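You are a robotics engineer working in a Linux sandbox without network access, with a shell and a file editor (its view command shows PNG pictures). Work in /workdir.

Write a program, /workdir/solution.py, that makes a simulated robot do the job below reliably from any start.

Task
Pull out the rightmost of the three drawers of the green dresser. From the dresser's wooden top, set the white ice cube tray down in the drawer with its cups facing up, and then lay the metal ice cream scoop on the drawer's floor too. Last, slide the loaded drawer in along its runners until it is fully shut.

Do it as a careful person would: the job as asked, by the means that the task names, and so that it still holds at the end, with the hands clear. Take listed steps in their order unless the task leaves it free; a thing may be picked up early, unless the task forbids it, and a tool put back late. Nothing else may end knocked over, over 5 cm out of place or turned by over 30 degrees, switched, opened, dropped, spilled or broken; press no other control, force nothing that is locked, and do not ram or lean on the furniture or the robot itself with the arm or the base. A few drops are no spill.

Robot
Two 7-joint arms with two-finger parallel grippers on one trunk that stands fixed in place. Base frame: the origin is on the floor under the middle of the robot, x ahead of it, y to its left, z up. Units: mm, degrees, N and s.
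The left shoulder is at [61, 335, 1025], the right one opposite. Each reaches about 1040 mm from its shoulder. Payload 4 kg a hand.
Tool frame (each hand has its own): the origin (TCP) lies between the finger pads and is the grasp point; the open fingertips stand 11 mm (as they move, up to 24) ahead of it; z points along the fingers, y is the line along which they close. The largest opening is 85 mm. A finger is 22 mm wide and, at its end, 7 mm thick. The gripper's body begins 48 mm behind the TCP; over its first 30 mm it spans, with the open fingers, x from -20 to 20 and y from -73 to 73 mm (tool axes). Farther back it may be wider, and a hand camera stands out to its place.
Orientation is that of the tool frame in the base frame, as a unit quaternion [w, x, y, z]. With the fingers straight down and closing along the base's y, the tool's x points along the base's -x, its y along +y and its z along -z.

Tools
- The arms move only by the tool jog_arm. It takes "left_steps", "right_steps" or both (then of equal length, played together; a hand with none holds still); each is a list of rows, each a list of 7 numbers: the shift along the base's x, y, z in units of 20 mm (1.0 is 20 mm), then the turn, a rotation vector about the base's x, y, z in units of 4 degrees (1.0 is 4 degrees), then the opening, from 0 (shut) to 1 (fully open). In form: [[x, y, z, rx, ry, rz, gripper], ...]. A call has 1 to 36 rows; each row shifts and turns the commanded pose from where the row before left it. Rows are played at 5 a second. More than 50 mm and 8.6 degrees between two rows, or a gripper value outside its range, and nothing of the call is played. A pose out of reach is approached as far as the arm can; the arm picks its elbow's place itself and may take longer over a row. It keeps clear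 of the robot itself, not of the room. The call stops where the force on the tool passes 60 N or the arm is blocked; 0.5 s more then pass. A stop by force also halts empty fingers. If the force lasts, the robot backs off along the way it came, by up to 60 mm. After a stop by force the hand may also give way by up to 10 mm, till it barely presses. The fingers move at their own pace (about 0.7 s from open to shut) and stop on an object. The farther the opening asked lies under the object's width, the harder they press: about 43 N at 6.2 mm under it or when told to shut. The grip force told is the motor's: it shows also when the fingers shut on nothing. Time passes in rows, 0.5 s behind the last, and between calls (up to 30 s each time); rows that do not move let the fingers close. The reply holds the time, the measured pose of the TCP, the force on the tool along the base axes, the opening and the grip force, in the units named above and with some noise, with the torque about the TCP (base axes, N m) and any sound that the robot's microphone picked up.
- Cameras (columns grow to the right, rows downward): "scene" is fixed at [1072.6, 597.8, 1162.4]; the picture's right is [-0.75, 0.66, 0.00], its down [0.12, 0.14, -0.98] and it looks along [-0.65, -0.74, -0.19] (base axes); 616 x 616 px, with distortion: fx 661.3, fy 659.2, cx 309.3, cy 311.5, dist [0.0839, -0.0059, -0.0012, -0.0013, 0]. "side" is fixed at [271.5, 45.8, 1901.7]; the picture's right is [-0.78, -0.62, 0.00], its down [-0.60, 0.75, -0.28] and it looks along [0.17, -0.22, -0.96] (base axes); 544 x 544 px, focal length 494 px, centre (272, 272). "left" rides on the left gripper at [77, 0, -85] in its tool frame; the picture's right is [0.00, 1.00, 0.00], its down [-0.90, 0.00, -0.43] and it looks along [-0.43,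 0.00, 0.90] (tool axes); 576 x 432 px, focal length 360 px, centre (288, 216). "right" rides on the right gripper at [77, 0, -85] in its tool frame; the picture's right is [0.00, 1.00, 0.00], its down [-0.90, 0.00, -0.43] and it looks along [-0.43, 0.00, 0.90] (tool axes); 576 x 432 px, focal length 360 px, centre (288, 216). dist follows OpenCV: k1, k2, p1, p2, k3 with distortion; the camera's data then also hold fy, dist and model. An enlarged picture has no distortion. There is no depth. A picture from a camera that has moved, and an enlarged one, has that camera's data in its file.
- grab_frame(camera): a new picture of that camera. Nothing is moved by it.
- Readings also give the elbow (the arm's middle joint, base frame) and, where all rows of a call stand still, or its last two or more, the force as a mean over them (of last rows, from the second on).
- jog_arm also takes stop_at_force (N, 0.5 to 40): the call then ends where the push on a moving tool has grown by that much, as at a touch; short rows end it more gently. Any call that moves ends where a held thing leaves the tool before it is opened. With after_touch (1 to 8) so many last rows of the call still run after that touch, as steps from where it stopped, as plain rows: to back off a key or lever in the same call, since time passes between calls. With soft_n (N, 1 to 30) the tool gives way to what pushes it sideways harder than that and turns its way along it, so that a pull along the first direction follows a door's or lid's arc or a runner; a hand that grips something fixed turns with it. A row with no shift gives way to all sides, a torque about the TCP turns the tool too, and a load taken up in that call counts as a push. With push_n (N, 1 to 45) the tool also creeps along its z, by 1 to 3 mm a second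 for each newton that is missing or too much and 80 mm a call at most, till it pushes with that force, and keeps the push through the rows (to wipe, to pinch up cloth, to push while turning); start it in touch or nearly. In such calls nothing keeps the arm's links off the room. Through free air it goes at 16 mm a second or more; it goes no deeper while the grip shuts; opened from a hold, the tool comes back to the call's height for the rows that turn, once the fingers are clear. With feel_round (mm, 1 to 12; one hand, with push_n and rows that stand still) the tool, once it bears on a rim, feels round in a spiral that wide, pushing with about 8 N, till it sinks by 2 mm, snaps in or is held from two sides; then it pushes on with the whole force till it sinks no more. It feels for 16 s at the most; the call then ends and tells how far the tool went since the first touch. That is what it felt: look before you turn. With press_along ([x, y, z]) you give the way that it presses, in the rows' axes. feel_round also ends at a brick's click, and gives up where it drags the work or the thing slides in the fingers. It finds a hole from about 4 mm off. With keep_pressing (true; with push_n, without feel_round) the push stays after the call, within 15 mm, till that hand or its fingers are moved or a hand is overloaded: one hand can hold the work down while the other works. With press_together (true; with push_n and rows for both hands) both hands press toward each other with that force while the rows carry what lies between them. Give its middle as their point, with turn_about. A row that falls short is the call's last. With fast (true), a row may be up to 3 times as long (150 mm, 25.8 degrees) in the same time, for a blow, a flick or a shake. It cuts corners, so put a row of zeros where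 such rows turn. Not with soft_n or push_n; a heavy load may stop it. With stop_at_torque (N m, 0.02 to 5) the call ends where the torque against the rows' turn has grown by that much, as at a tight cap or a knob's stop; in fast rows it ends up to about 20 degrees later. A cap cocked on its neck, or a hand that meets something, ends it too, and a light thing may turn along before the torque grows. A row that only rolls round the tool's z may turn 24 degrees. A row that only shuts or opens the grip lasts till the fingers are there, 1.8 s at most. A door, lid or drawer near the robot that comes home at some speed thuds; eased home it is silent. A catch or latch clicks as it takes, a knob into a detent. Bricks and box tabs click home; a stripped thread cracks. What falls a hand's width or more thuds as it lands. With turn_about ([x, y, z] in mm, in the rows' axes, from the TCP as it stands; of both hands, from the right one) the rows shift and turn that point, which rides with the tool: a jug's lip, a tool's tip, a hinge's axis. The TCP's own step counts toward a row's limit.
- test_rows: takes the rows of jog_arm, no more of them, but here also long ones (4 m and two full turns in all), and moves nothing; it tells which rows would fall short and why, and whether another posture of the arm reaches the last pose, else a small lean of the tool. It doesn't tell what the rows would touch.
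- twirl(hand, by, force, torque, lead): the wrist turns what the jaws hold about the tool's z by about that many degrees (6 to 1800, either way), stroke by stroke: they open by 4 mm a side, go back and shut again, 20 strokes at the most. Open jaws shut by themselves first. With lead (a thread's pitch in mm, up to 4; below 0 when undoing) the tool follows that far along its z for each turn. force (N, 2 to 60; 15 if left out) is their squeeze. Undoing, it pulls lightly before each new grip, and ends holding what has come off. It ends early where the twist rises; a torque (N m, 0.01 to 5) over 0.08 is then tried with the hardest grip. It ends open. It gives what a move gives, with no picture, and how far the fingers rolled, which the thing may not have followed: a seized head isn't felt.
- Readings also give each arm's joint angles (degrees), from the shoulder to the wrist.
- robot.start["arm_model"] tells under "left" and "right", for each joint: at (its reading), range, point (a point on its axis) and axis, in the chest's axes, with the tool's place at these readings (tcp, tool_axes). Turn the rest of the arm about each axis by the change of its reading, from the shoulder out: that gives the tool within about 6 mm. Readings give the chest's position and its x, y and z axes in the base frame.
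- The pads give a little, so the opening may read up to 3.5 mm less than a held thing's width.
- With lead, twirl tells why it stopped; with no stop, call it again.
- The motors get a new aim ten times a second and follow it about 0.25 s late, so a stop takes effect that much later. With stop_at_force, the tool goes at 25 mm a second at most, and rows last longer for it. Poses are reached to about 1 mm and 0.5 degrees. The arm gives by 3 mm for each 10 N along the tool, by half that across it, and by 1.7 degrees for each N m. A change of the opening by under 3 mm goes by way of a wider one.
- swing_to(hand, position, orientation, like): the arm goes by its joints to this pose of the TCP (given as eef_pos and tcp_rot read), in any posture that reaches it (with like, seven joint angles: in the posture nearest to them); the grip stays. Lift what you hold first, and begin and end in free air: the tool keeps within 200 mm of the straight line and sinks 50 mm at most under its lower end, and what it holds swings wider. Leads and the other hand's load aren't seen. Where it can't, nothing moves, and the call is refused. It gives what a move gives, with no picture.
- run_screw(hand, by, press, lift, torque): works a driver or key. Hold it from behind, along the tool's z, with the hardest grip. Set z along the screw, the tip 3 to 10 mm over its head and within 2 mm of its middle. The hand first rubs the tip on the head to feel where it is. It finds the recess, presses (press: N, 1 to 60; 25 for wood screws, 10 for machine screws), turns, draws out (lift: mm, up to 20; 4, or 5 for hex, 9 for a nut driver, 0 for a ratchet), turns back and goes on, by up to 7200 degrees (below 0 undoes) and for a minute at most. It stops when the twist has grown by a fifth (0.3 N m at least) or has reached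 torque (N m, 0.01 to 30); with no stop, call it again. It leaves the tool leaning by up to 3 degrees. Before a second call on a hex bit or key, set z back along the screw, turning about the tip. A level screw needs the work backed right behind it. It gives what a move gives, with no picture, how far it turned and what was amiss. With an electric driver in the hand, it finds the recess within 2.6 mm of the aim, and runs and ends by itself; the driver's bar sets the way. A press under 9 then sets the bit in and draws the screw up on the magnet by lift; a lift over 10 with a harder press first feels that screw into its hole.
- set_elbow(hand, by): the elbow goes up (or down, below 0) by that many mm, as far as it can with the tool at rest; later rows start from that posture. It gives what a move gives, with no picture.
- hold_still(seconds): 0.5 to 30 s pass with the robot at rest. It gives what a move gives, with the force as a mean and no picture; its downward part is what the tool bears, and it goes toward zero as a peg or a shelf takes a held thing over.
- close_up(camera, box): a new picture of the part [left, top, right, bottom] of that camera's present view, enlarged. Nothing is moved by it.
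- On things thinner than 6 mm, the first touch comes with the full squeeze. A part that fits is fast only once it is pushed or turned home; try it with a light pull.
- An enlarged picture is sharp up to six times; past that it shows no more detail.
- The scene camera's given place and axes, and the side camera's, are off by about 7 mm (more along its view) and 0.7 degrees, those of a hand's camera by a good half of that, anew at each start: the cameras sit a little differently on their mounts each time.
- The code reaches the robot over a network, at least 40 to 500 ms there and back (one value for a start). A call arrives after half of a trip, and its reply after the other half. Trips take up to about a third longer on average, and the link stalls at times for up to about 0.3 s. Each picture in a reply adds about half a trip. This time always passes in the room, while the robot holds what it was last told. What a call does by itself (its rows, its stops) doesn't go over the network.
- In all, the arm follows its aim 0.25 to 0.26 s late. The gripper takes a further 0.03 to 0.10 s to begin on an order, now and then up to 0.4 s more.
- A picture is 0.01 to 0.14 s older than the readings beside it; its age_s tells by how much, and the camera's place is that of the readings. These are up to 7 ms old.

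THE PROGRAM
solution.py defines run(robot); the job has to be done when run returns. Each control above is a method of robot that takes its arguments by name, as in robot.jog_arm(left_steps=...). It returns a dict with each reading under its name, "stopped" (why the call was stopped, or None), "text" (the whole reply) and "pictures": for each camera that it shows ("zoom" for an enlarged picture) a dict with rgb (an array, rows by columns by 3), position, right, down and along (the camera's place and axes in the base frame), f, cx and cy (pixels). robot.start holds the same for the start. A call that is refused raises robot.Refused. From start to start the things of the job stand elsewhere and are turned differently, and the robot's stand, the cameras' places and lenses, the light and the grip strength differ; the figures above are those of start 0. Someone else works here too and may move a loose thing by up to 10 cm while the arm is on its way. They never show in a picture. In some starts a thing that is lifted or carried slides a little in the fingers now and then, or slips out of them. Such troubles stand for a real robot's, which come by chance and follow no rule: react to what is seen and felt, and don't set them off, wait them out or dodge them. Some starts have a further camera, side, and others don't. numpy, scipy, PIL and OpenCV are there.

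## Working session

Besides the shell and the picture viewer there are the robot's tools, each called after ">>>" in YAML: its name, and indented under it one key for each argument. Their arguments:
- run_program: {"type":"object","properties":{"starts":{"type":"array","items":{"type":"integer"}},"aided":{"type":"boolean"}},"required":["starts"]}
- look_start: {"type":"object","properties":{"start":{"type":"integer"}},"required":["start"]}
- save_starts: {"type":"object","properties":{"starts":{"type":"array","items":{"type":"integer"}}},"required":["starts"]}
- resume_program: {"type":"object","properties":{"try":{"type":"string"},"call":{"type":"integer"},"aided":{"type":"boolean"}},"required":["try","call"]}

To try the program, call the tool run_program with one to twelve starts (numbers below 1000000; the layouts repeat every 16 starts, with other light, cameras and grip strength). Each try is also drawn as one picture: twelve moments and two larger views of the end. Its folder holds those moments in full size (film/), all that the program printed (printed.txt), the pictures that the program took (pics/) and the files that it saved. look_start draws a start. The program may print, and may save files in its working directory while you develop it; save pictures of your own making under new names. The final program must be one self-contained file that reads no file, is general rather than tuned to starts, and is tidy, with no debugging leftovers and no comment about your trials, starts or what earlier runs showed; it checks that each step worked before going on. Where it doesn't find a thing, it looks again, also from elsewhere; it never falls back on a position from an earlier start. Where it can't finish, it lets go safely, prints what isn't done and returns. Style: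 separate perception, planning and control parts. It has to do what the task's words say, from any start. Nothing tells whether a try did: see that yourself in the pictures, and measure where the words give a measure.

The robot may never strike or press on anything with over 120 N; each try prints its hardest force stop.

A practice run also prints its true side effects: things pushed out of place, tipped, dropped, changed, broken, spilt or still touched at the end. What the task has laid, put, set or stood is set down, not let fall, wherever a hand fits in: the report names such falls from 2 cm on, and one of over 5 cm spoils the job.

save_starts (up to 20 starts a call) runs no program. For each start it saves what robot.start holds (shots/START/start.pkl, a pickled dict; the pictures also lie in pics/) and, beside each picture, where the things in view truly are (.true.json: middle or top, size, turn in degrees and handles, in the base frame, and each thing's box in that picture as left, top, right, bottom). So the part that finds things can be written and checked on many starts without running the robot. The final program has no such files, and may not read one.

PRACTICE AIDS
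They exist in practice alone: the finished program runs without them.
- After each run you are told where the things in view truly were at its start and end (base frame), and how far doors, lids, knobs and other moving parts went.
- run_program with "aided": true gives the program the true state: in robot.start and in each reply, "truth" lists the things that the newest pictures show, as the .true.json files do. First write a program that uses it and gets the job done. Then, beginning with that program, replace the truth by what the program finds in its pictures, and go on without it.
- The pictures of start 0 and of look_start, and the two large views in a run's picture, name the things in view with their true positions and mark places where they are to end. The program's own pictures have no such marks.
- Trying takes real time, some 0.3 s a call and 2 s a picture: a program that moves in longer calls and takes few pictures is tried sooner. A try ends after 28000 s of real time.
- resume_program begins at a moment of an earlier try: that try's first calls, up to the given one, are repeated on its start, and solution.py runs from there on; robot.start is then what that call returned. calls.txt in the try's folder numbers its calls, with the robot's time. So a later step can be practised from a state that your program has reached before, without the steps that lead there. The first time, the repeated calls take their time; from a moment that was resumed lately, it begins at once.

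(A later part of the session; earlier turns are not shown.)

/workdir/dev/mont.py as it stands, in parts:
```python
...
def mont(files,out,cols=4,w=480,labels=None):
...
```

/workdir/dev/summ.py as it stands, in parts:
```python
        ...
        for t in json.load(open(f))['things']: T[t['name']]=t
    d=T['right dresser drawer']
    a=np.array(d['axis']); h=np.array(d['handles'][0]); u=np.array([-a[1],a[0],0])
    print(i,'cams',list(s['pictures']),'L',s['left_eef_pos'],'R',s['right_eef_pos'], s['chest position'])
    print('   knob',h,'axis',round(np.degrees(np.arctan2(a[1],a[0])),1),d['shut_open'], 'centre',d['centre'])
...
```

View /workdir/dev/m_scene.png

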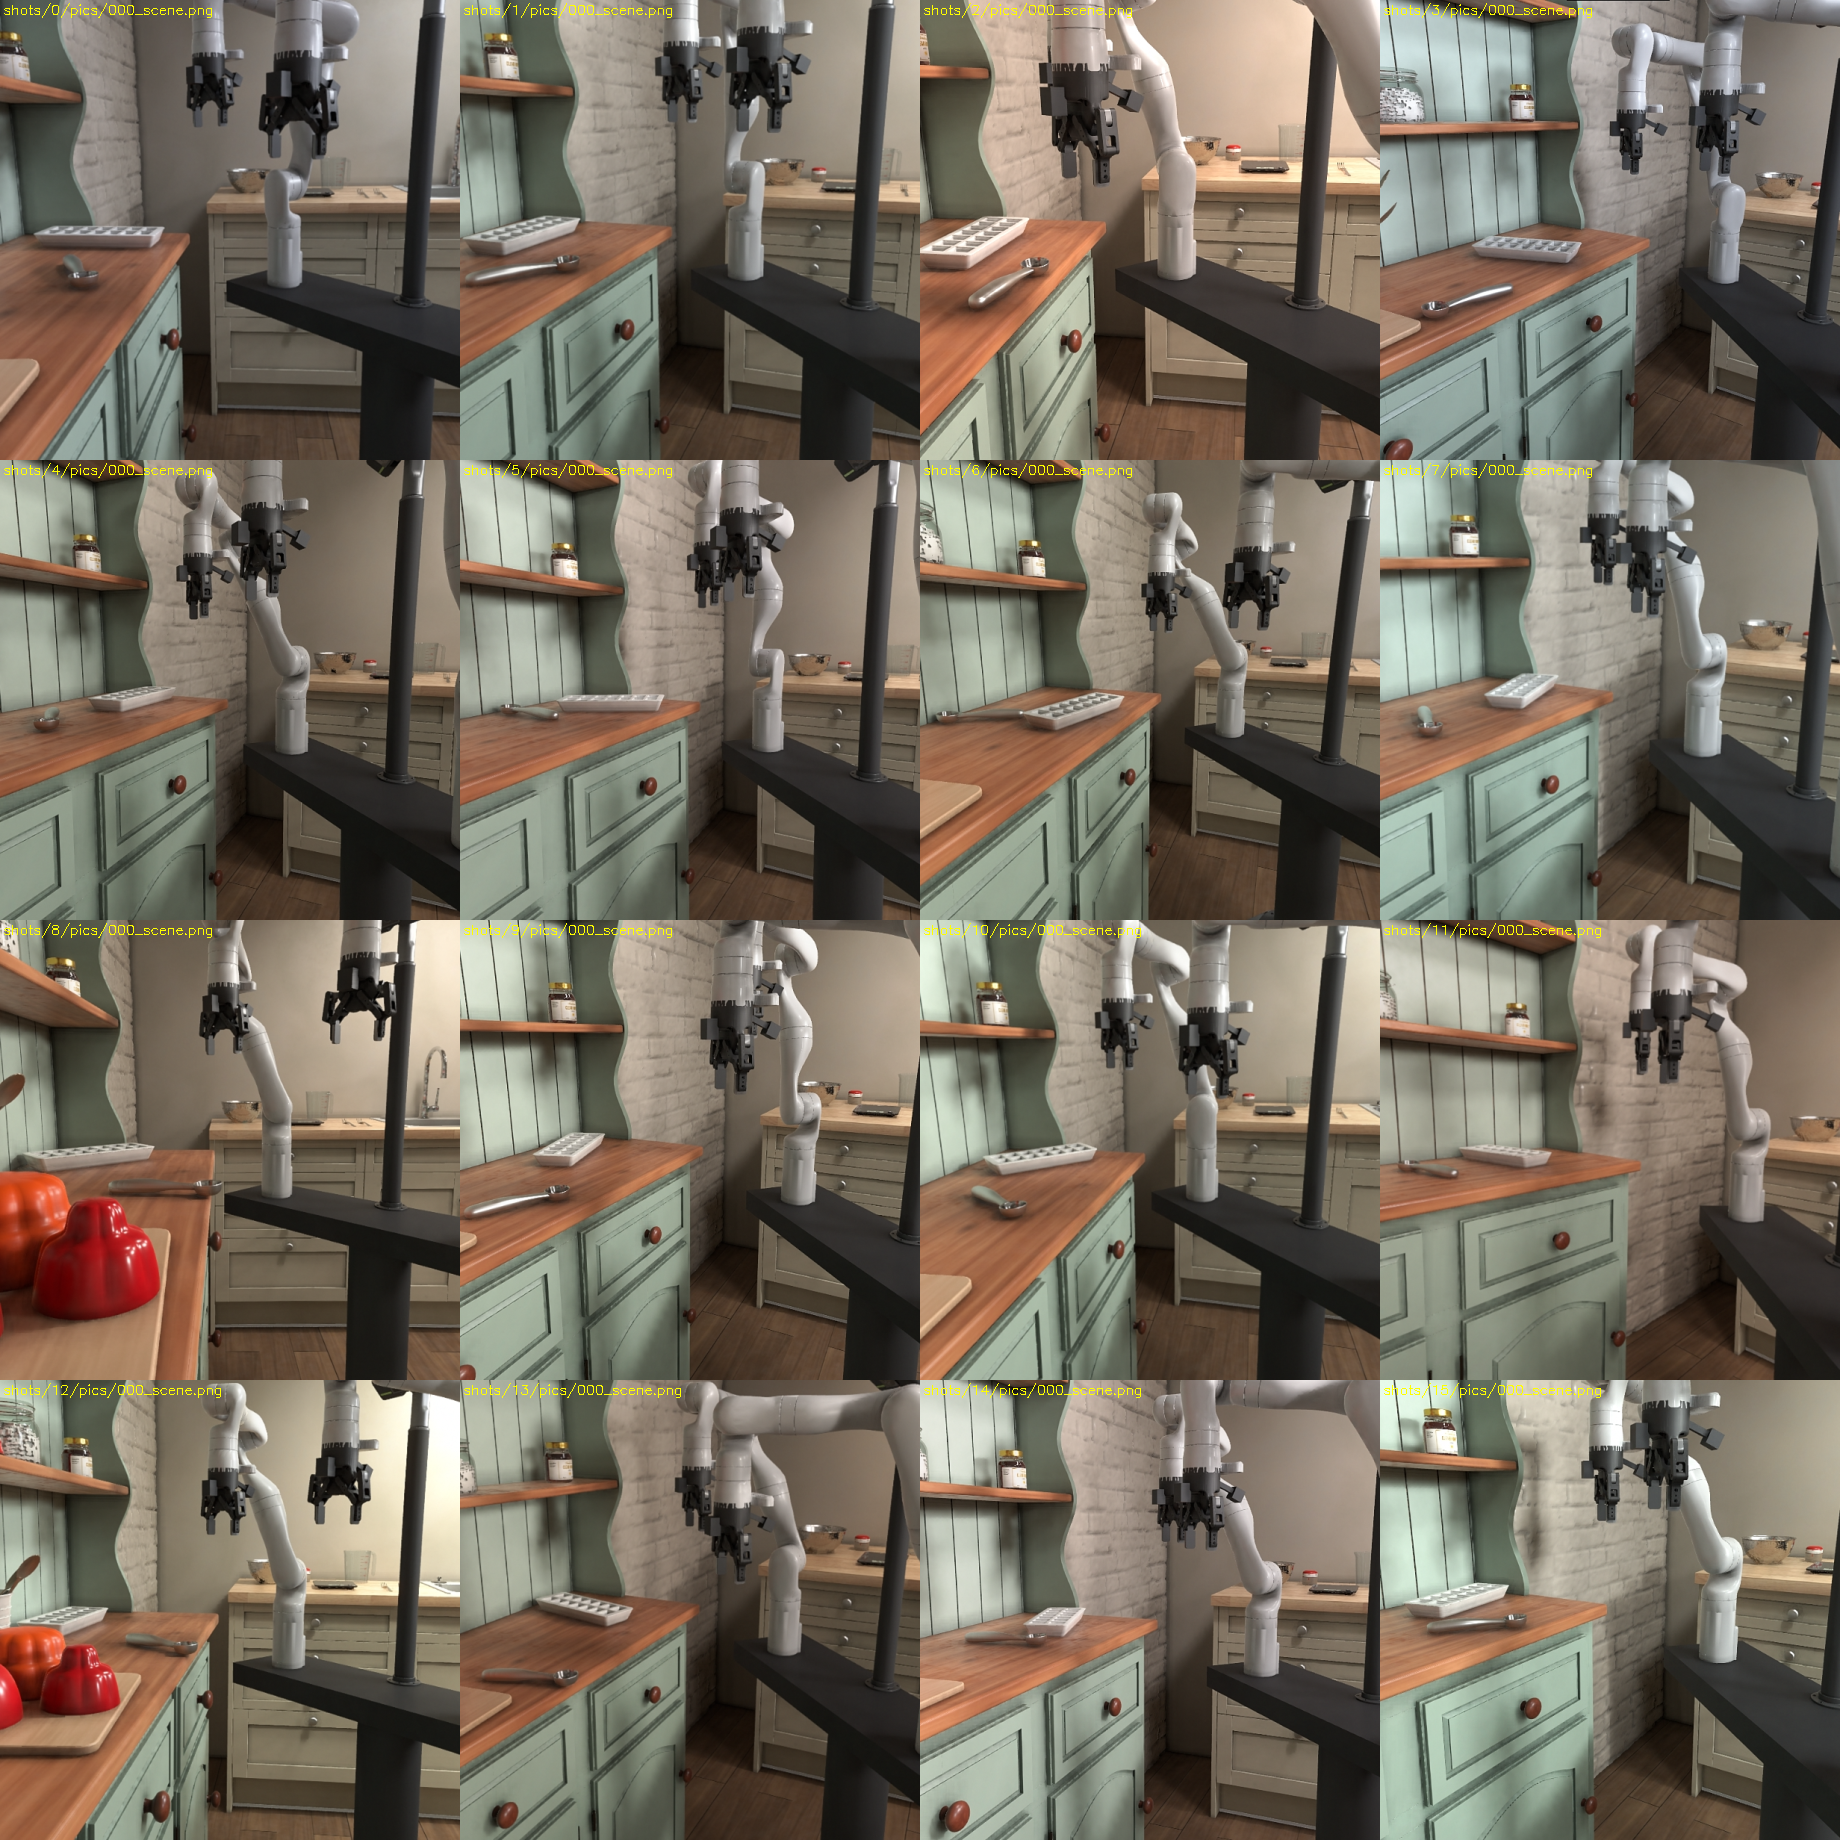

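View /workdir/dev/m_side.png

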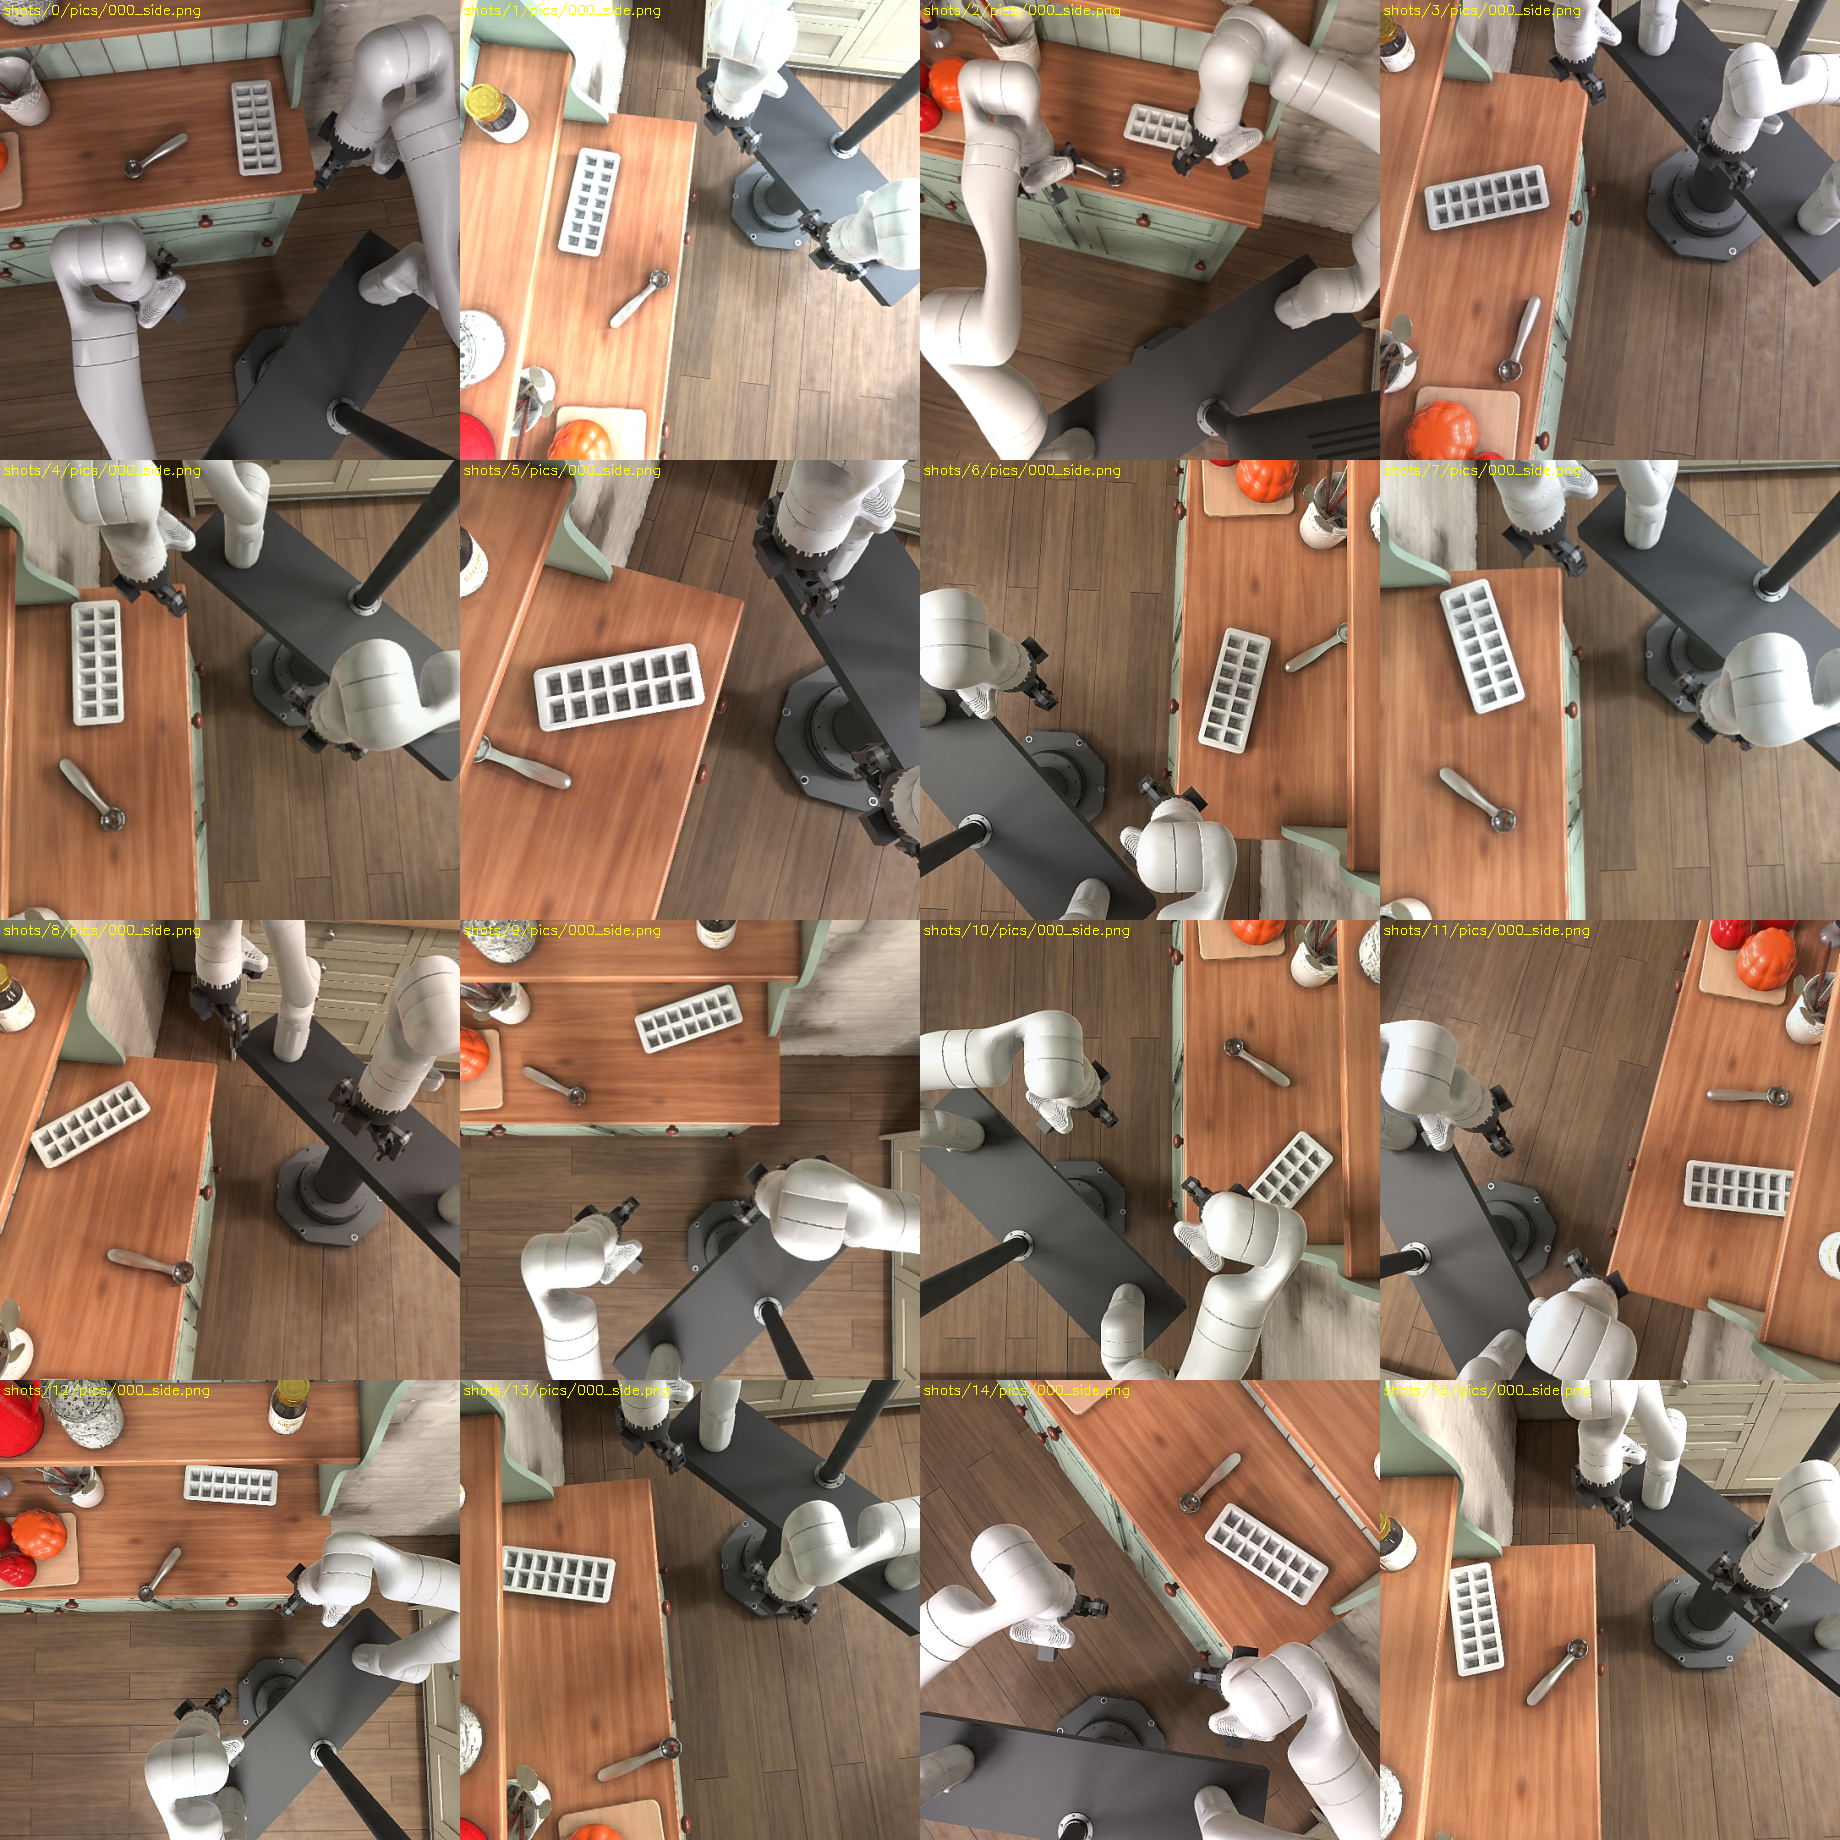

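View /workdir/dev/m_right.png

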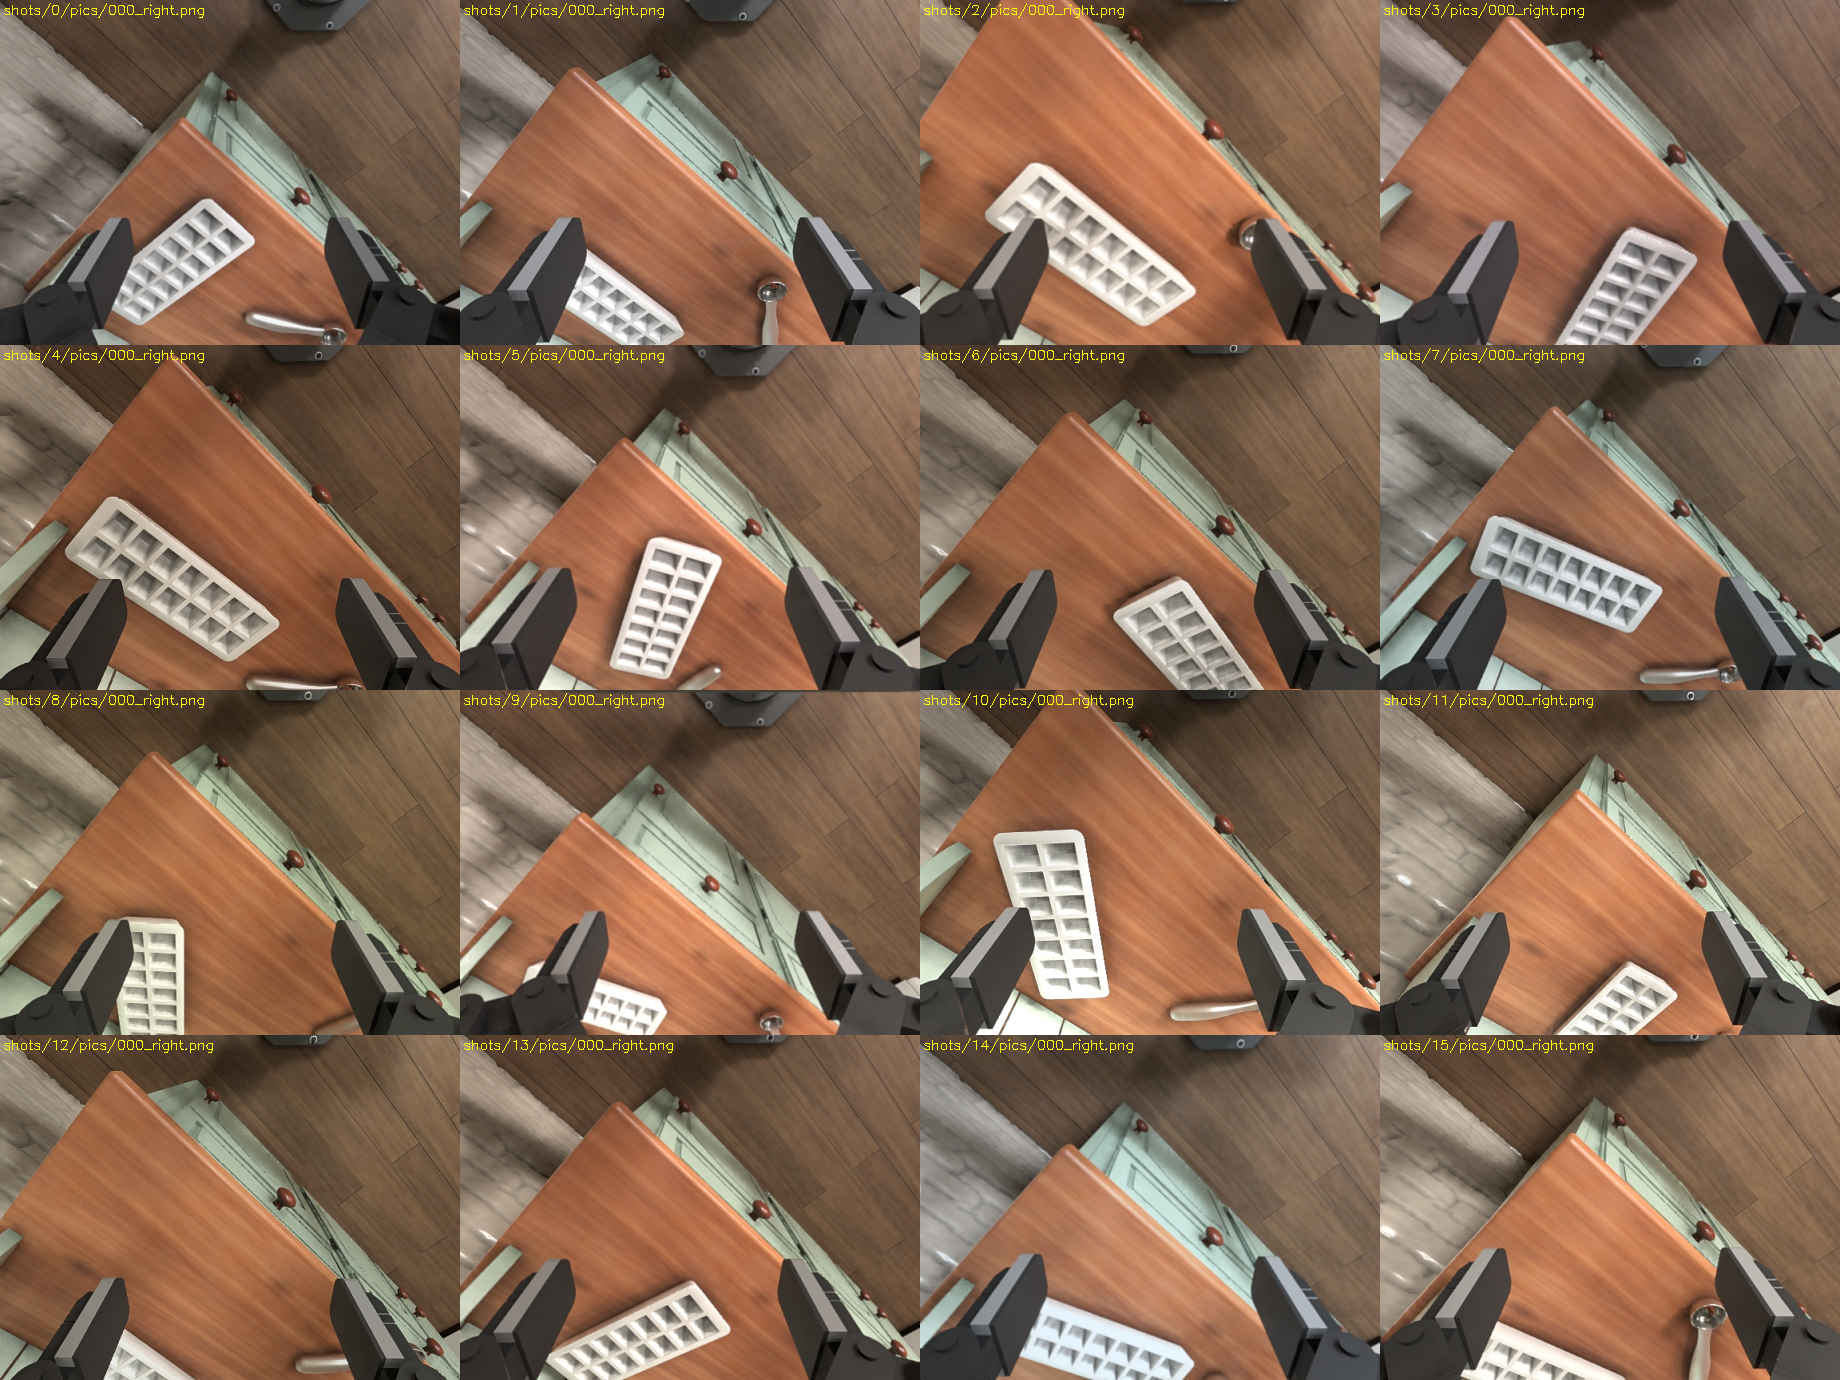

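```bash
cd /workdir; cat > dev/geo.py <<'E'
import pickle, json, glob, numpy as np, cv2
def load(i):
    s=pickle.load(open(f'/workdir/shots/{i}/start.pkl','rb'))
    T={}
    for f in glob.glob(f'/workdir/shots/{i}/pics/*.true.json'):
        for t in json.load(open(f))['things']: T[t['name']]=t
    return s,T
def proj(p,X):
    X=np.asarray(X,float)-np.asarray(p['position'])
    z=X@np.asarray(p['along']); x=X@np.asarray(p['right'])/z; y=X@np.asarray(p['down'])/z
    if p.get('dist') is not None:
        k1,k2,p1,p2,k3=p['dist']; r=x*x+y*y; g=1+k1*r+k2*r*r+k3*r**3
        x,y=x*g+2*p1*x*y+p2*(r+2*x*x), y*g+p1*(r+2*y*y)+2*p2*x*y
    return np.stack([p['f']*x+p['cx'],p.get('fy',p['f'])*y+p['cy']],-1),z
def frame(T):
    d=T['right dresser drawer']; a=np.array([-1,1,0])/2**.5; h=np.array(d['handles'][0])-a*d['now']; h[2]=0
    return h,a,np.array([-a[1],a[0],0])
def rect(p,O,e1,e2,r1,r2,s=1):
    A,B=np.meshgrid(np.arange(r1[0],r1[1],s),np.arange(r2[0],r2[1],s))
    X=O+A[...,None]*e1+B[...,None]*e2
    uv,z=proj(p,X); uv[z<0]=-1000
    return cv2.remap(p['rgb'],uv[...,0].astype('f4')-.5,uv[...,1].astype('f4')-.5,cv2.INTER_CUBIC)[...,::-1].copy()
def grid(im,r1,r2,s,step=100,flip=1):
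    for a in range(-2000,2000,step):
        if r1[0]<=a<r1[1]: x=int((a-r1[0])/s); cv2.line(im,(x,0),(x,im.shape[0]),(255,255,0),1); cv2.putText(im,str(a),(x+2,30),0,.4,(255,255,0))
        if r2[0]<=a<r2[1]: y=int((a-r2[0])/s); cv2.line(im,(0,y),(im.shape[1],y),(255,255,0),1); cv2.putText(im,str(a*flip),(2,y-2),0,.4,(255,255,0))
    return im
E
cat > dev/t1.py <<'E'
import sys; sys.path.insert(0,'dev')
from geo import *; from mont import mont
ims=[]
for i,z in [(0,920),(12,920),(12,1259),(1,1259)]:
    s,T=load(i); h,a,u=frame(T)
    r1=(-800,400); r2=(-550,150)
    ims.append(grid(rect(s['pictures']['side'],h+[0,0,z],u,a,r1,r2,1.5),r1,r2,1.5))
for i in (11,3):
    s,T=load(i); h,a,u=frame(T)
    r1=(-800,400); r2=(-1100,-400)
    ims.append(grid(rect(s['pictures']['scene'],h-a*10,u,np.array([0,0,-1.]),r1,r2,1.5),r1,r2,1.5,flip=-1))
mont(ims,'dev/o.png',2,800)
E
python3 dev/t1.py
```

```text
(no output)
```

View /workdir/dev/o.png

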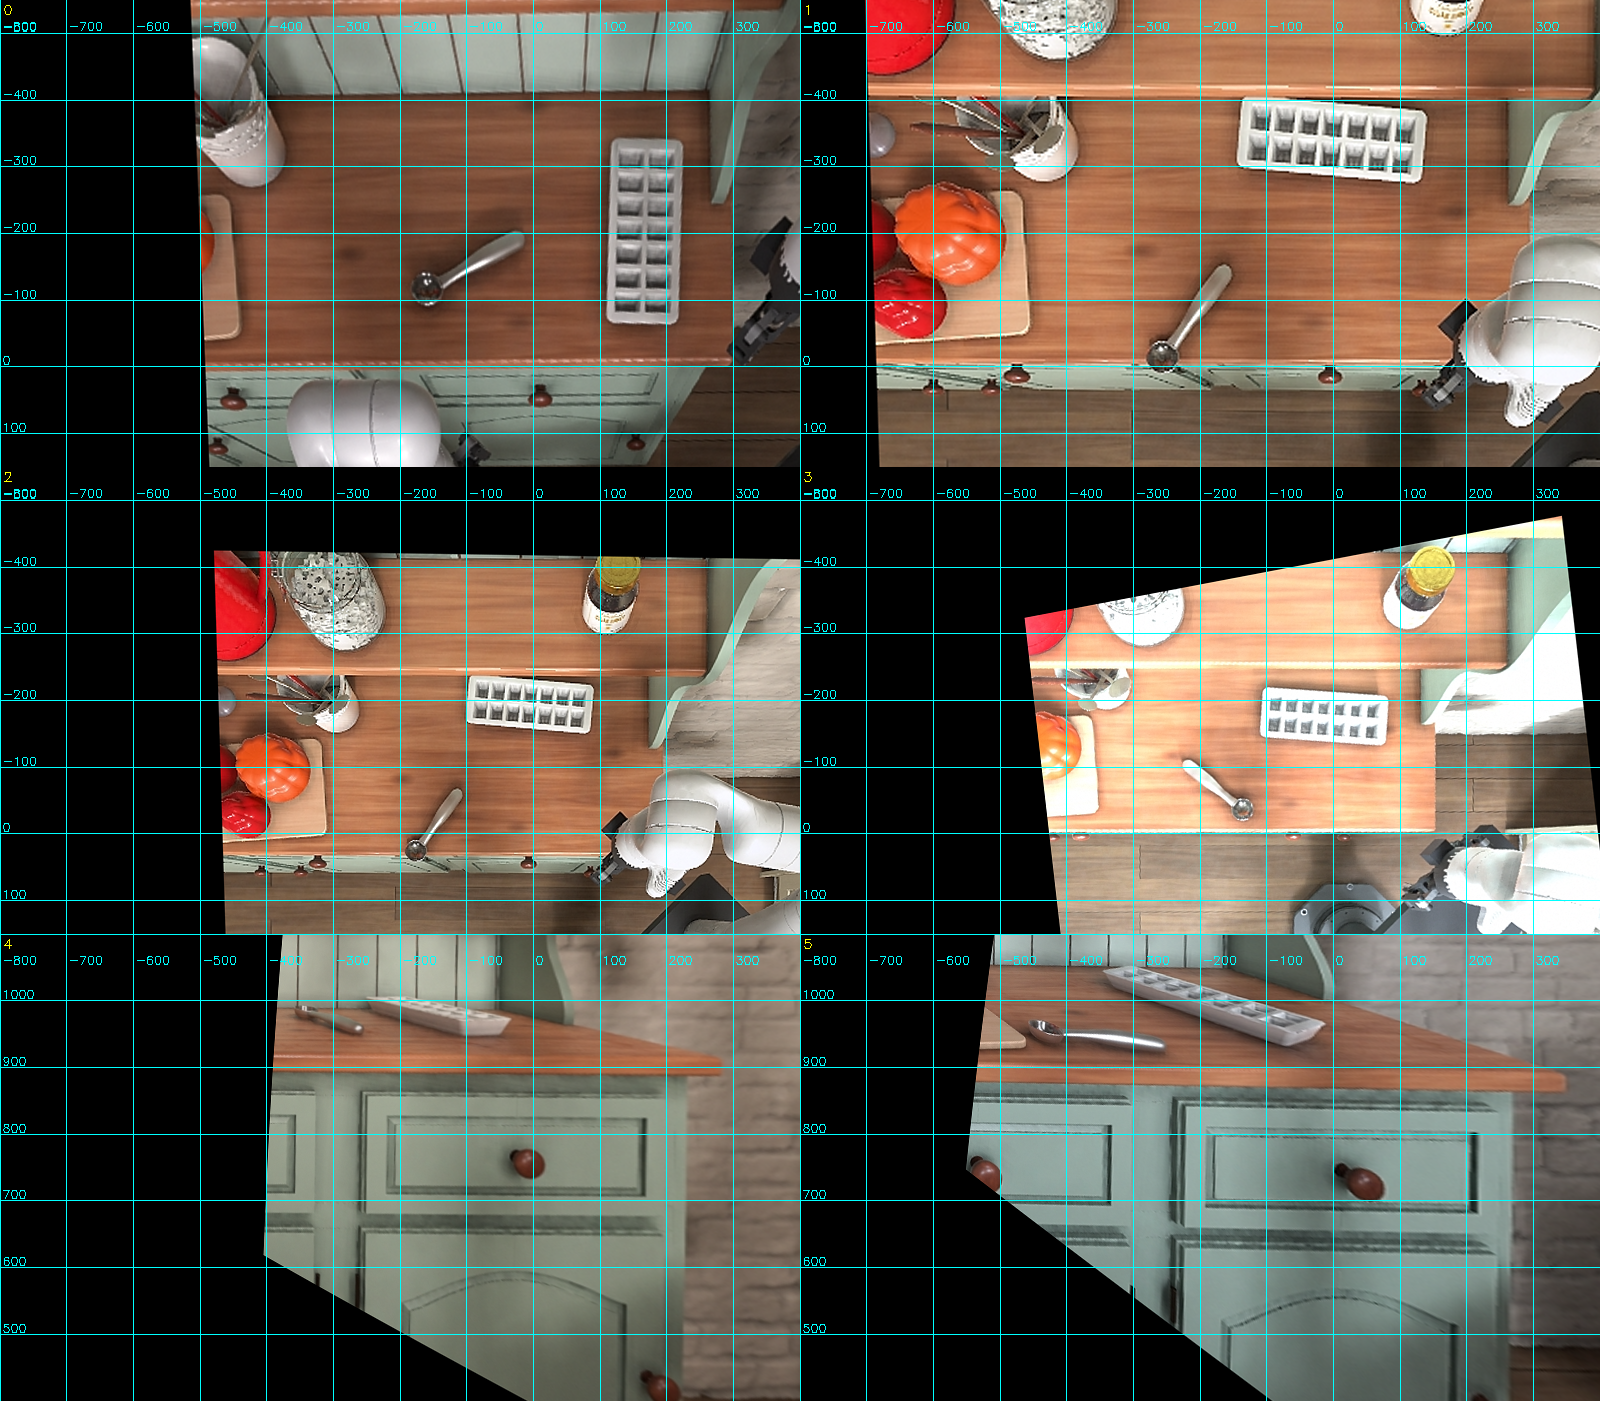

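```bash
cd /workdir; cat > dev/xlib.py <<'E'
import numpy as np, pickle
from scipy.spatial.transform import Rotation as Rot
UP=np.array([0,0,1.])
def unit(v): v=np.asarray(v,float); return v/np.linalg.norm(v)
def tool(z,x):
    z=unit(z); x=unit(x-(x@z)*z); return np.column_stack([x,np.cross(z,x),z])
class B:
    def __init__(s,robot):
        s.r=robot; s.last=robot.start; s.truth={}; s.note(robot.start); s.g={'left':1.,'right':1.}; s.log=[]
    def note(s,rep):
        if 'left_eef_pos' in rep: s.last=rep
        for t in rep.get('truth',[]) or []: s.truth[t['name']]=t
        return rep
    def pose(s,h):
        q=s.last[h+'_tcp_rot']; return np.array(s.last[h+'_eef_pos']),Rot.from_quat([*q[1:],q[0]]).as_matrix()
    def show(s,h,tag):
        r=s.last; print(tag,'t',r['time_s'],'pos',r[h+'_eef_pos'],'F',r[h+'_wrist_force'],'M',r[h+'_moment'],'w',r[h+'_gripper_width'],'gf',r[h+'_grasp_force'],'q',r[h+'_joint angles'],'elb',r[h+'_elbow'],'stop',r['stopped'],list(r.get('pictures',{})))
    def rows(s,h,p,R=None,step=40,turn=7,g=None):
        p0,R0=s.pose(h); R=R0 if R is None else R
        d=np.asarray(p)-p0; rv=Rot.from_matrix(R@R0.T).as_rotvec(degrees=True)
        n=int(max(1,np.ceil(np.linalg.norm(d)/step),np.ceil(np.linalg.norm(rv)/turn)))
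        if g is not None: s.g[h]=g
        return [[*(d/n/20),*(rv/n/4),s.g[h]]]*n
    def go(s,h,p,R=None,step=40,turn=7,g=None,tag='go',**k):
        rows=[[float(v) for v in r] for r in s.rows(h,p,R,step,turn,g)]
        while rows:
            rep=s.note(s.r.jog_arm(**{h+'_steps':rows[:36]},**k)); rows=rows[36:]
            if rep['stopped']: break
        s.show(h,tag)
        e=np.linalg.norm(s.pose(h)[0]-p)
        if e>3: print('   ERR',e,rep['text'][:300] if not rep['stopped'] else '')
        return rep
    def grip(s,h,g,n=1):
        s.g[h]=g; rep=s.note(s.r.jog_arm(**{h+'_steps':[[0,0,0,0,0,0,g]]*n})); s.show(h,'grip'); return rep
    def snap(s,c): return s.note(s.r.grab_frame(camera=c))
E
cat > dev/x1.py <<'E'
def run(robot):
    b=B(robot); d=b.truth['right dresser drawer']; K=np.array(d['handles'][0]); a=unit([-1,1,0]); u=np.array([-a[1],a[0],0])
    rep=b.go('left',[380,420,1200]); print(rep['text'])
    h='right'
    p=np.radians(55); Rk=tool(-a*np.cos(p)-UP*np.sin(p),a)
    print(robot.test_rows(right_steps=[[float(v) for v in r] for r in b.rows(h,K+a*150+UP*300,Rk)]))
    b.go(h,K+a*150+UP*300,Rk)
    b.go(h,K+a*20+UP*120-u*0+a*60,Rk)
    rep=b.snap(h); print(rep['text'], rep.keys())
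    b.go(h,K-Rk[:,2]*60,Rk); b.snap(h); b.snap('scene')
    b.go(h,K-Rk[:,2]*8+a*5,Rk,step=10,stop_at_force=8); b.snap(h)
    b.grip(h,0); b.snap(h); robot.close_up(camera='scene',box=[150,350,350,550])
    for i in range(7):
        b.go(h,b.pose(h)[0]+a*38,step=10,soft_n=8,stop_at_force=25,tag='pull')
    b.snap('scene'); b.snap('side')
    b.grip(h,1)
    b.go(h,b.pose(h)[0]-Rk[:,2]*50)
    b.go(h,b.pose(h)[0]+UP*250)
    Rd=tool(-UP,a)
    b.go(h,K+a*140+UP*330,Rd); b.snap(h); b.snap('scene'); b.snap('side')
    b.go(h,K+a*60+UP*330,Rd); b.snap(h)
    t=b.truth['ice cube tray']; c=np.array(t['centre'])
    b.go(h,c+UP*150+a*60,Rd); b.snap(h)
    b.go(h,c+UP*60+a*30,Rd); b.snap(h)
    b.go(h,c+UP*150+a*60,Rd)
    t=b.truth['ice cream scoop']; c=np.array(t['centre'])
    b.go(h,c+UP*150+a*60,Rd); b.snap(h)
    b.go(h,c+UP*60+a*30,Rd); b.snap(h)
E
cat dev/xlib.py dev/x1.py > solution.py
```

```text
(no output)
```

>>> run_program:
  starts: [0]
  aided: true

```text
start 0: the program ran to its end; ended at 47 s after 40 calls; force stops 0; side effects: none; picture: runs/002_start0/film.png
truly, at the start (base frame, mm): right dresser drawer middle [653.0, -285.0, 736.0], slid to 0.0 (shut 0.0, open 280.0); ice cube tray middle [565.0, -425.0, 936.0], turned 133.0 degrees; ice cream scoop middle [721.0, -211.0, 933.0], turned 75.0 degrees; honey jar middle [704.0, -491.0, 1307.0], turned -135.0 degrees; lid middle [704.0, -491.0, 1351.0], turned -135.0 degrees
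truly, at the end (base frame, mm): right dresser drawer middle [653.0, -285.0, 736.0], slid to 0.0 (shut 0.0, open 280.0); ice cube tray middle [646.0, -474.0, 936.0], turned 133.0 degrees; ice cream scoop middle [721.0, -211.0, 933.0], turned 75.0 degrees; honey jar middle [704.0, -491.0, 1307.0], turned -135.0 degrees; lid middle [704.0, -491.0, 1351.0], turned -135.0 degrees
truly, parts that move: right dresser drawer slides from 0 (shut) to 280 (open) mm: 0 at the start, 0 to 0 on the way, 0 at the end
.5, -29.8, 95.9, -65.3, 117.7, -175.4] elb [169.0, 70.5, 1084.1] stop None []
   ERR 64.32537667104825 time_s: 32.4
left_eef_pos: [378.4, 420.1, 1199.9]
left_tcp_rot: [0.0, 0.0, 1.0, 0.0]
left_wrist_force: [0.4, 0.8, -0.6]
left_moment: [0.0, -0.03, -0.01]
left_gripper_width: 85.1
left_grasp_force: 0.0
left_joint angles: [-76.9, 17.7, -86.5, 73.4, 18.2, 104.7, 175.3]
left_elbow: [75.9, 452.2, 1426.7]

go t 35.3 pos [422.5, -137.9, 1074.4] F [-0.2, 0.5, 0.3] M [0.02, 0.01, 0.0] w 84.6 gf 0.0 q [-106.3, -81.1, -30.2, 95.7, -65.4, 117.7, -175.3] elb [171.3, 70.0, 1086.1] stop None []
   ERR 83.55353998641185 time_s: 35.3
left_eef_pos: [378.4, 420.1, 1199.9]
left_tcp_rot: [0.0, 0.0, 1.0, 0.0]
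left_wrist_force: [0.0, -0.3, 0.8]
left_moment: [0.03, 0.02, 0.04]
left_gripper_width: 85.1
left_grasp_force: 0.0
left_joint angles: [-76.9, 17.7, -86.5, 73.4, 18.2, 104.7, 175.3]
left_elbow: [75.9, 452.2, 1426.7]
r
go t 38.5 pos [522.2, -383.0, 1086.4] F [0.1, -0.5, -0.1] M [0.02, 0.01, 0.02] w 84.6 gf 0.1 q [-149.7, -51.4, -76.4, 71.1, -55.1, 112.4, -172.3] elb [339.4, -155.1, 1280.7] stop None []
go t 40.5 pos [544.7, -403.0, 995.8] F [-0.3, -0.3, 0.3] M [0.0, 0.01, -0.01] w 84.6 gf 0.0 q [-151.6, -58.9, -80.6, 79.1, -60.3, 103.6, -168.0] elb [376.1, -150.2, 1237.7] stop None []
go t 42.6 pos [522.9, -383.2, 1085.8] F [0.2, 0.4, 0.9] M [0.03, 0.01, 0.02] w 84.6 gf 0.0 q [-149.4, -51.6, -75.9, 71.5, -55.2, 112.0, -172.2] elb [343.9, -152.5, 1279.9] stop None []
go t 44.1 pos [546.0, -351.5, 1084.5] F [0.1, -0.5, -0.4] M [-0.01, -0.04, -0.01] w 84.6 gf 0.1 q [-149.2, -56.3, -71.1, 67.3, -62.7, 117.4, -175.5] elb [358.1, -141.2, 1253.4] stop None []
   ERR 225.92051240621709 time_s: 44.1
left_eef_pos: [378.1, 420.5, 1199.9]
left_tcp_rot: [0.0, -0.001, 1.0, 0.0]
left_wrist_force: [-0.9, -0.4, 0.4]
left_moment: [0.03, -0.01, 0.02]
left_gripper_width: 85.1
left_grasp_force: 0.0
left_joint angles: [-77.1, 17.7, -86.6, 73.4, 18.2, 104.7, 175.4]
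left_elbow: [75.9, 452.2, 1426
go t 45.9 pos [548.0, -349.1, 1082.4] F [-0.6, 0.3, 0.2] M [-0.04, 0.0, 0.01] w 84.6 gf 0.0 q [-149.1, -56.5, -71.2, 67.2, -63.0, 117.3, -175.9] elb [359.7, -142.0, 1251.1] stop None []
   ERR 237.5127120812598 time_s: 45.9
left_eef_pos: [378.2, 420.3, 1199.9]
left_tcp_rot: [0.0, 0.0, 1.0, 0.0]
left_wrist_force: [0.7, 0.2, 0.1]
left_moment: [0.0, -0.02, -0.01]
left_gripper_width: 85.1
left_grasp_force: 0.0
left_joint angles: [-77.0, 17.7, -86.6, 73.4, 18.2, 104.7, 175.4]
left_elbow: [75.9, 452.2, 1426.7]
r
```

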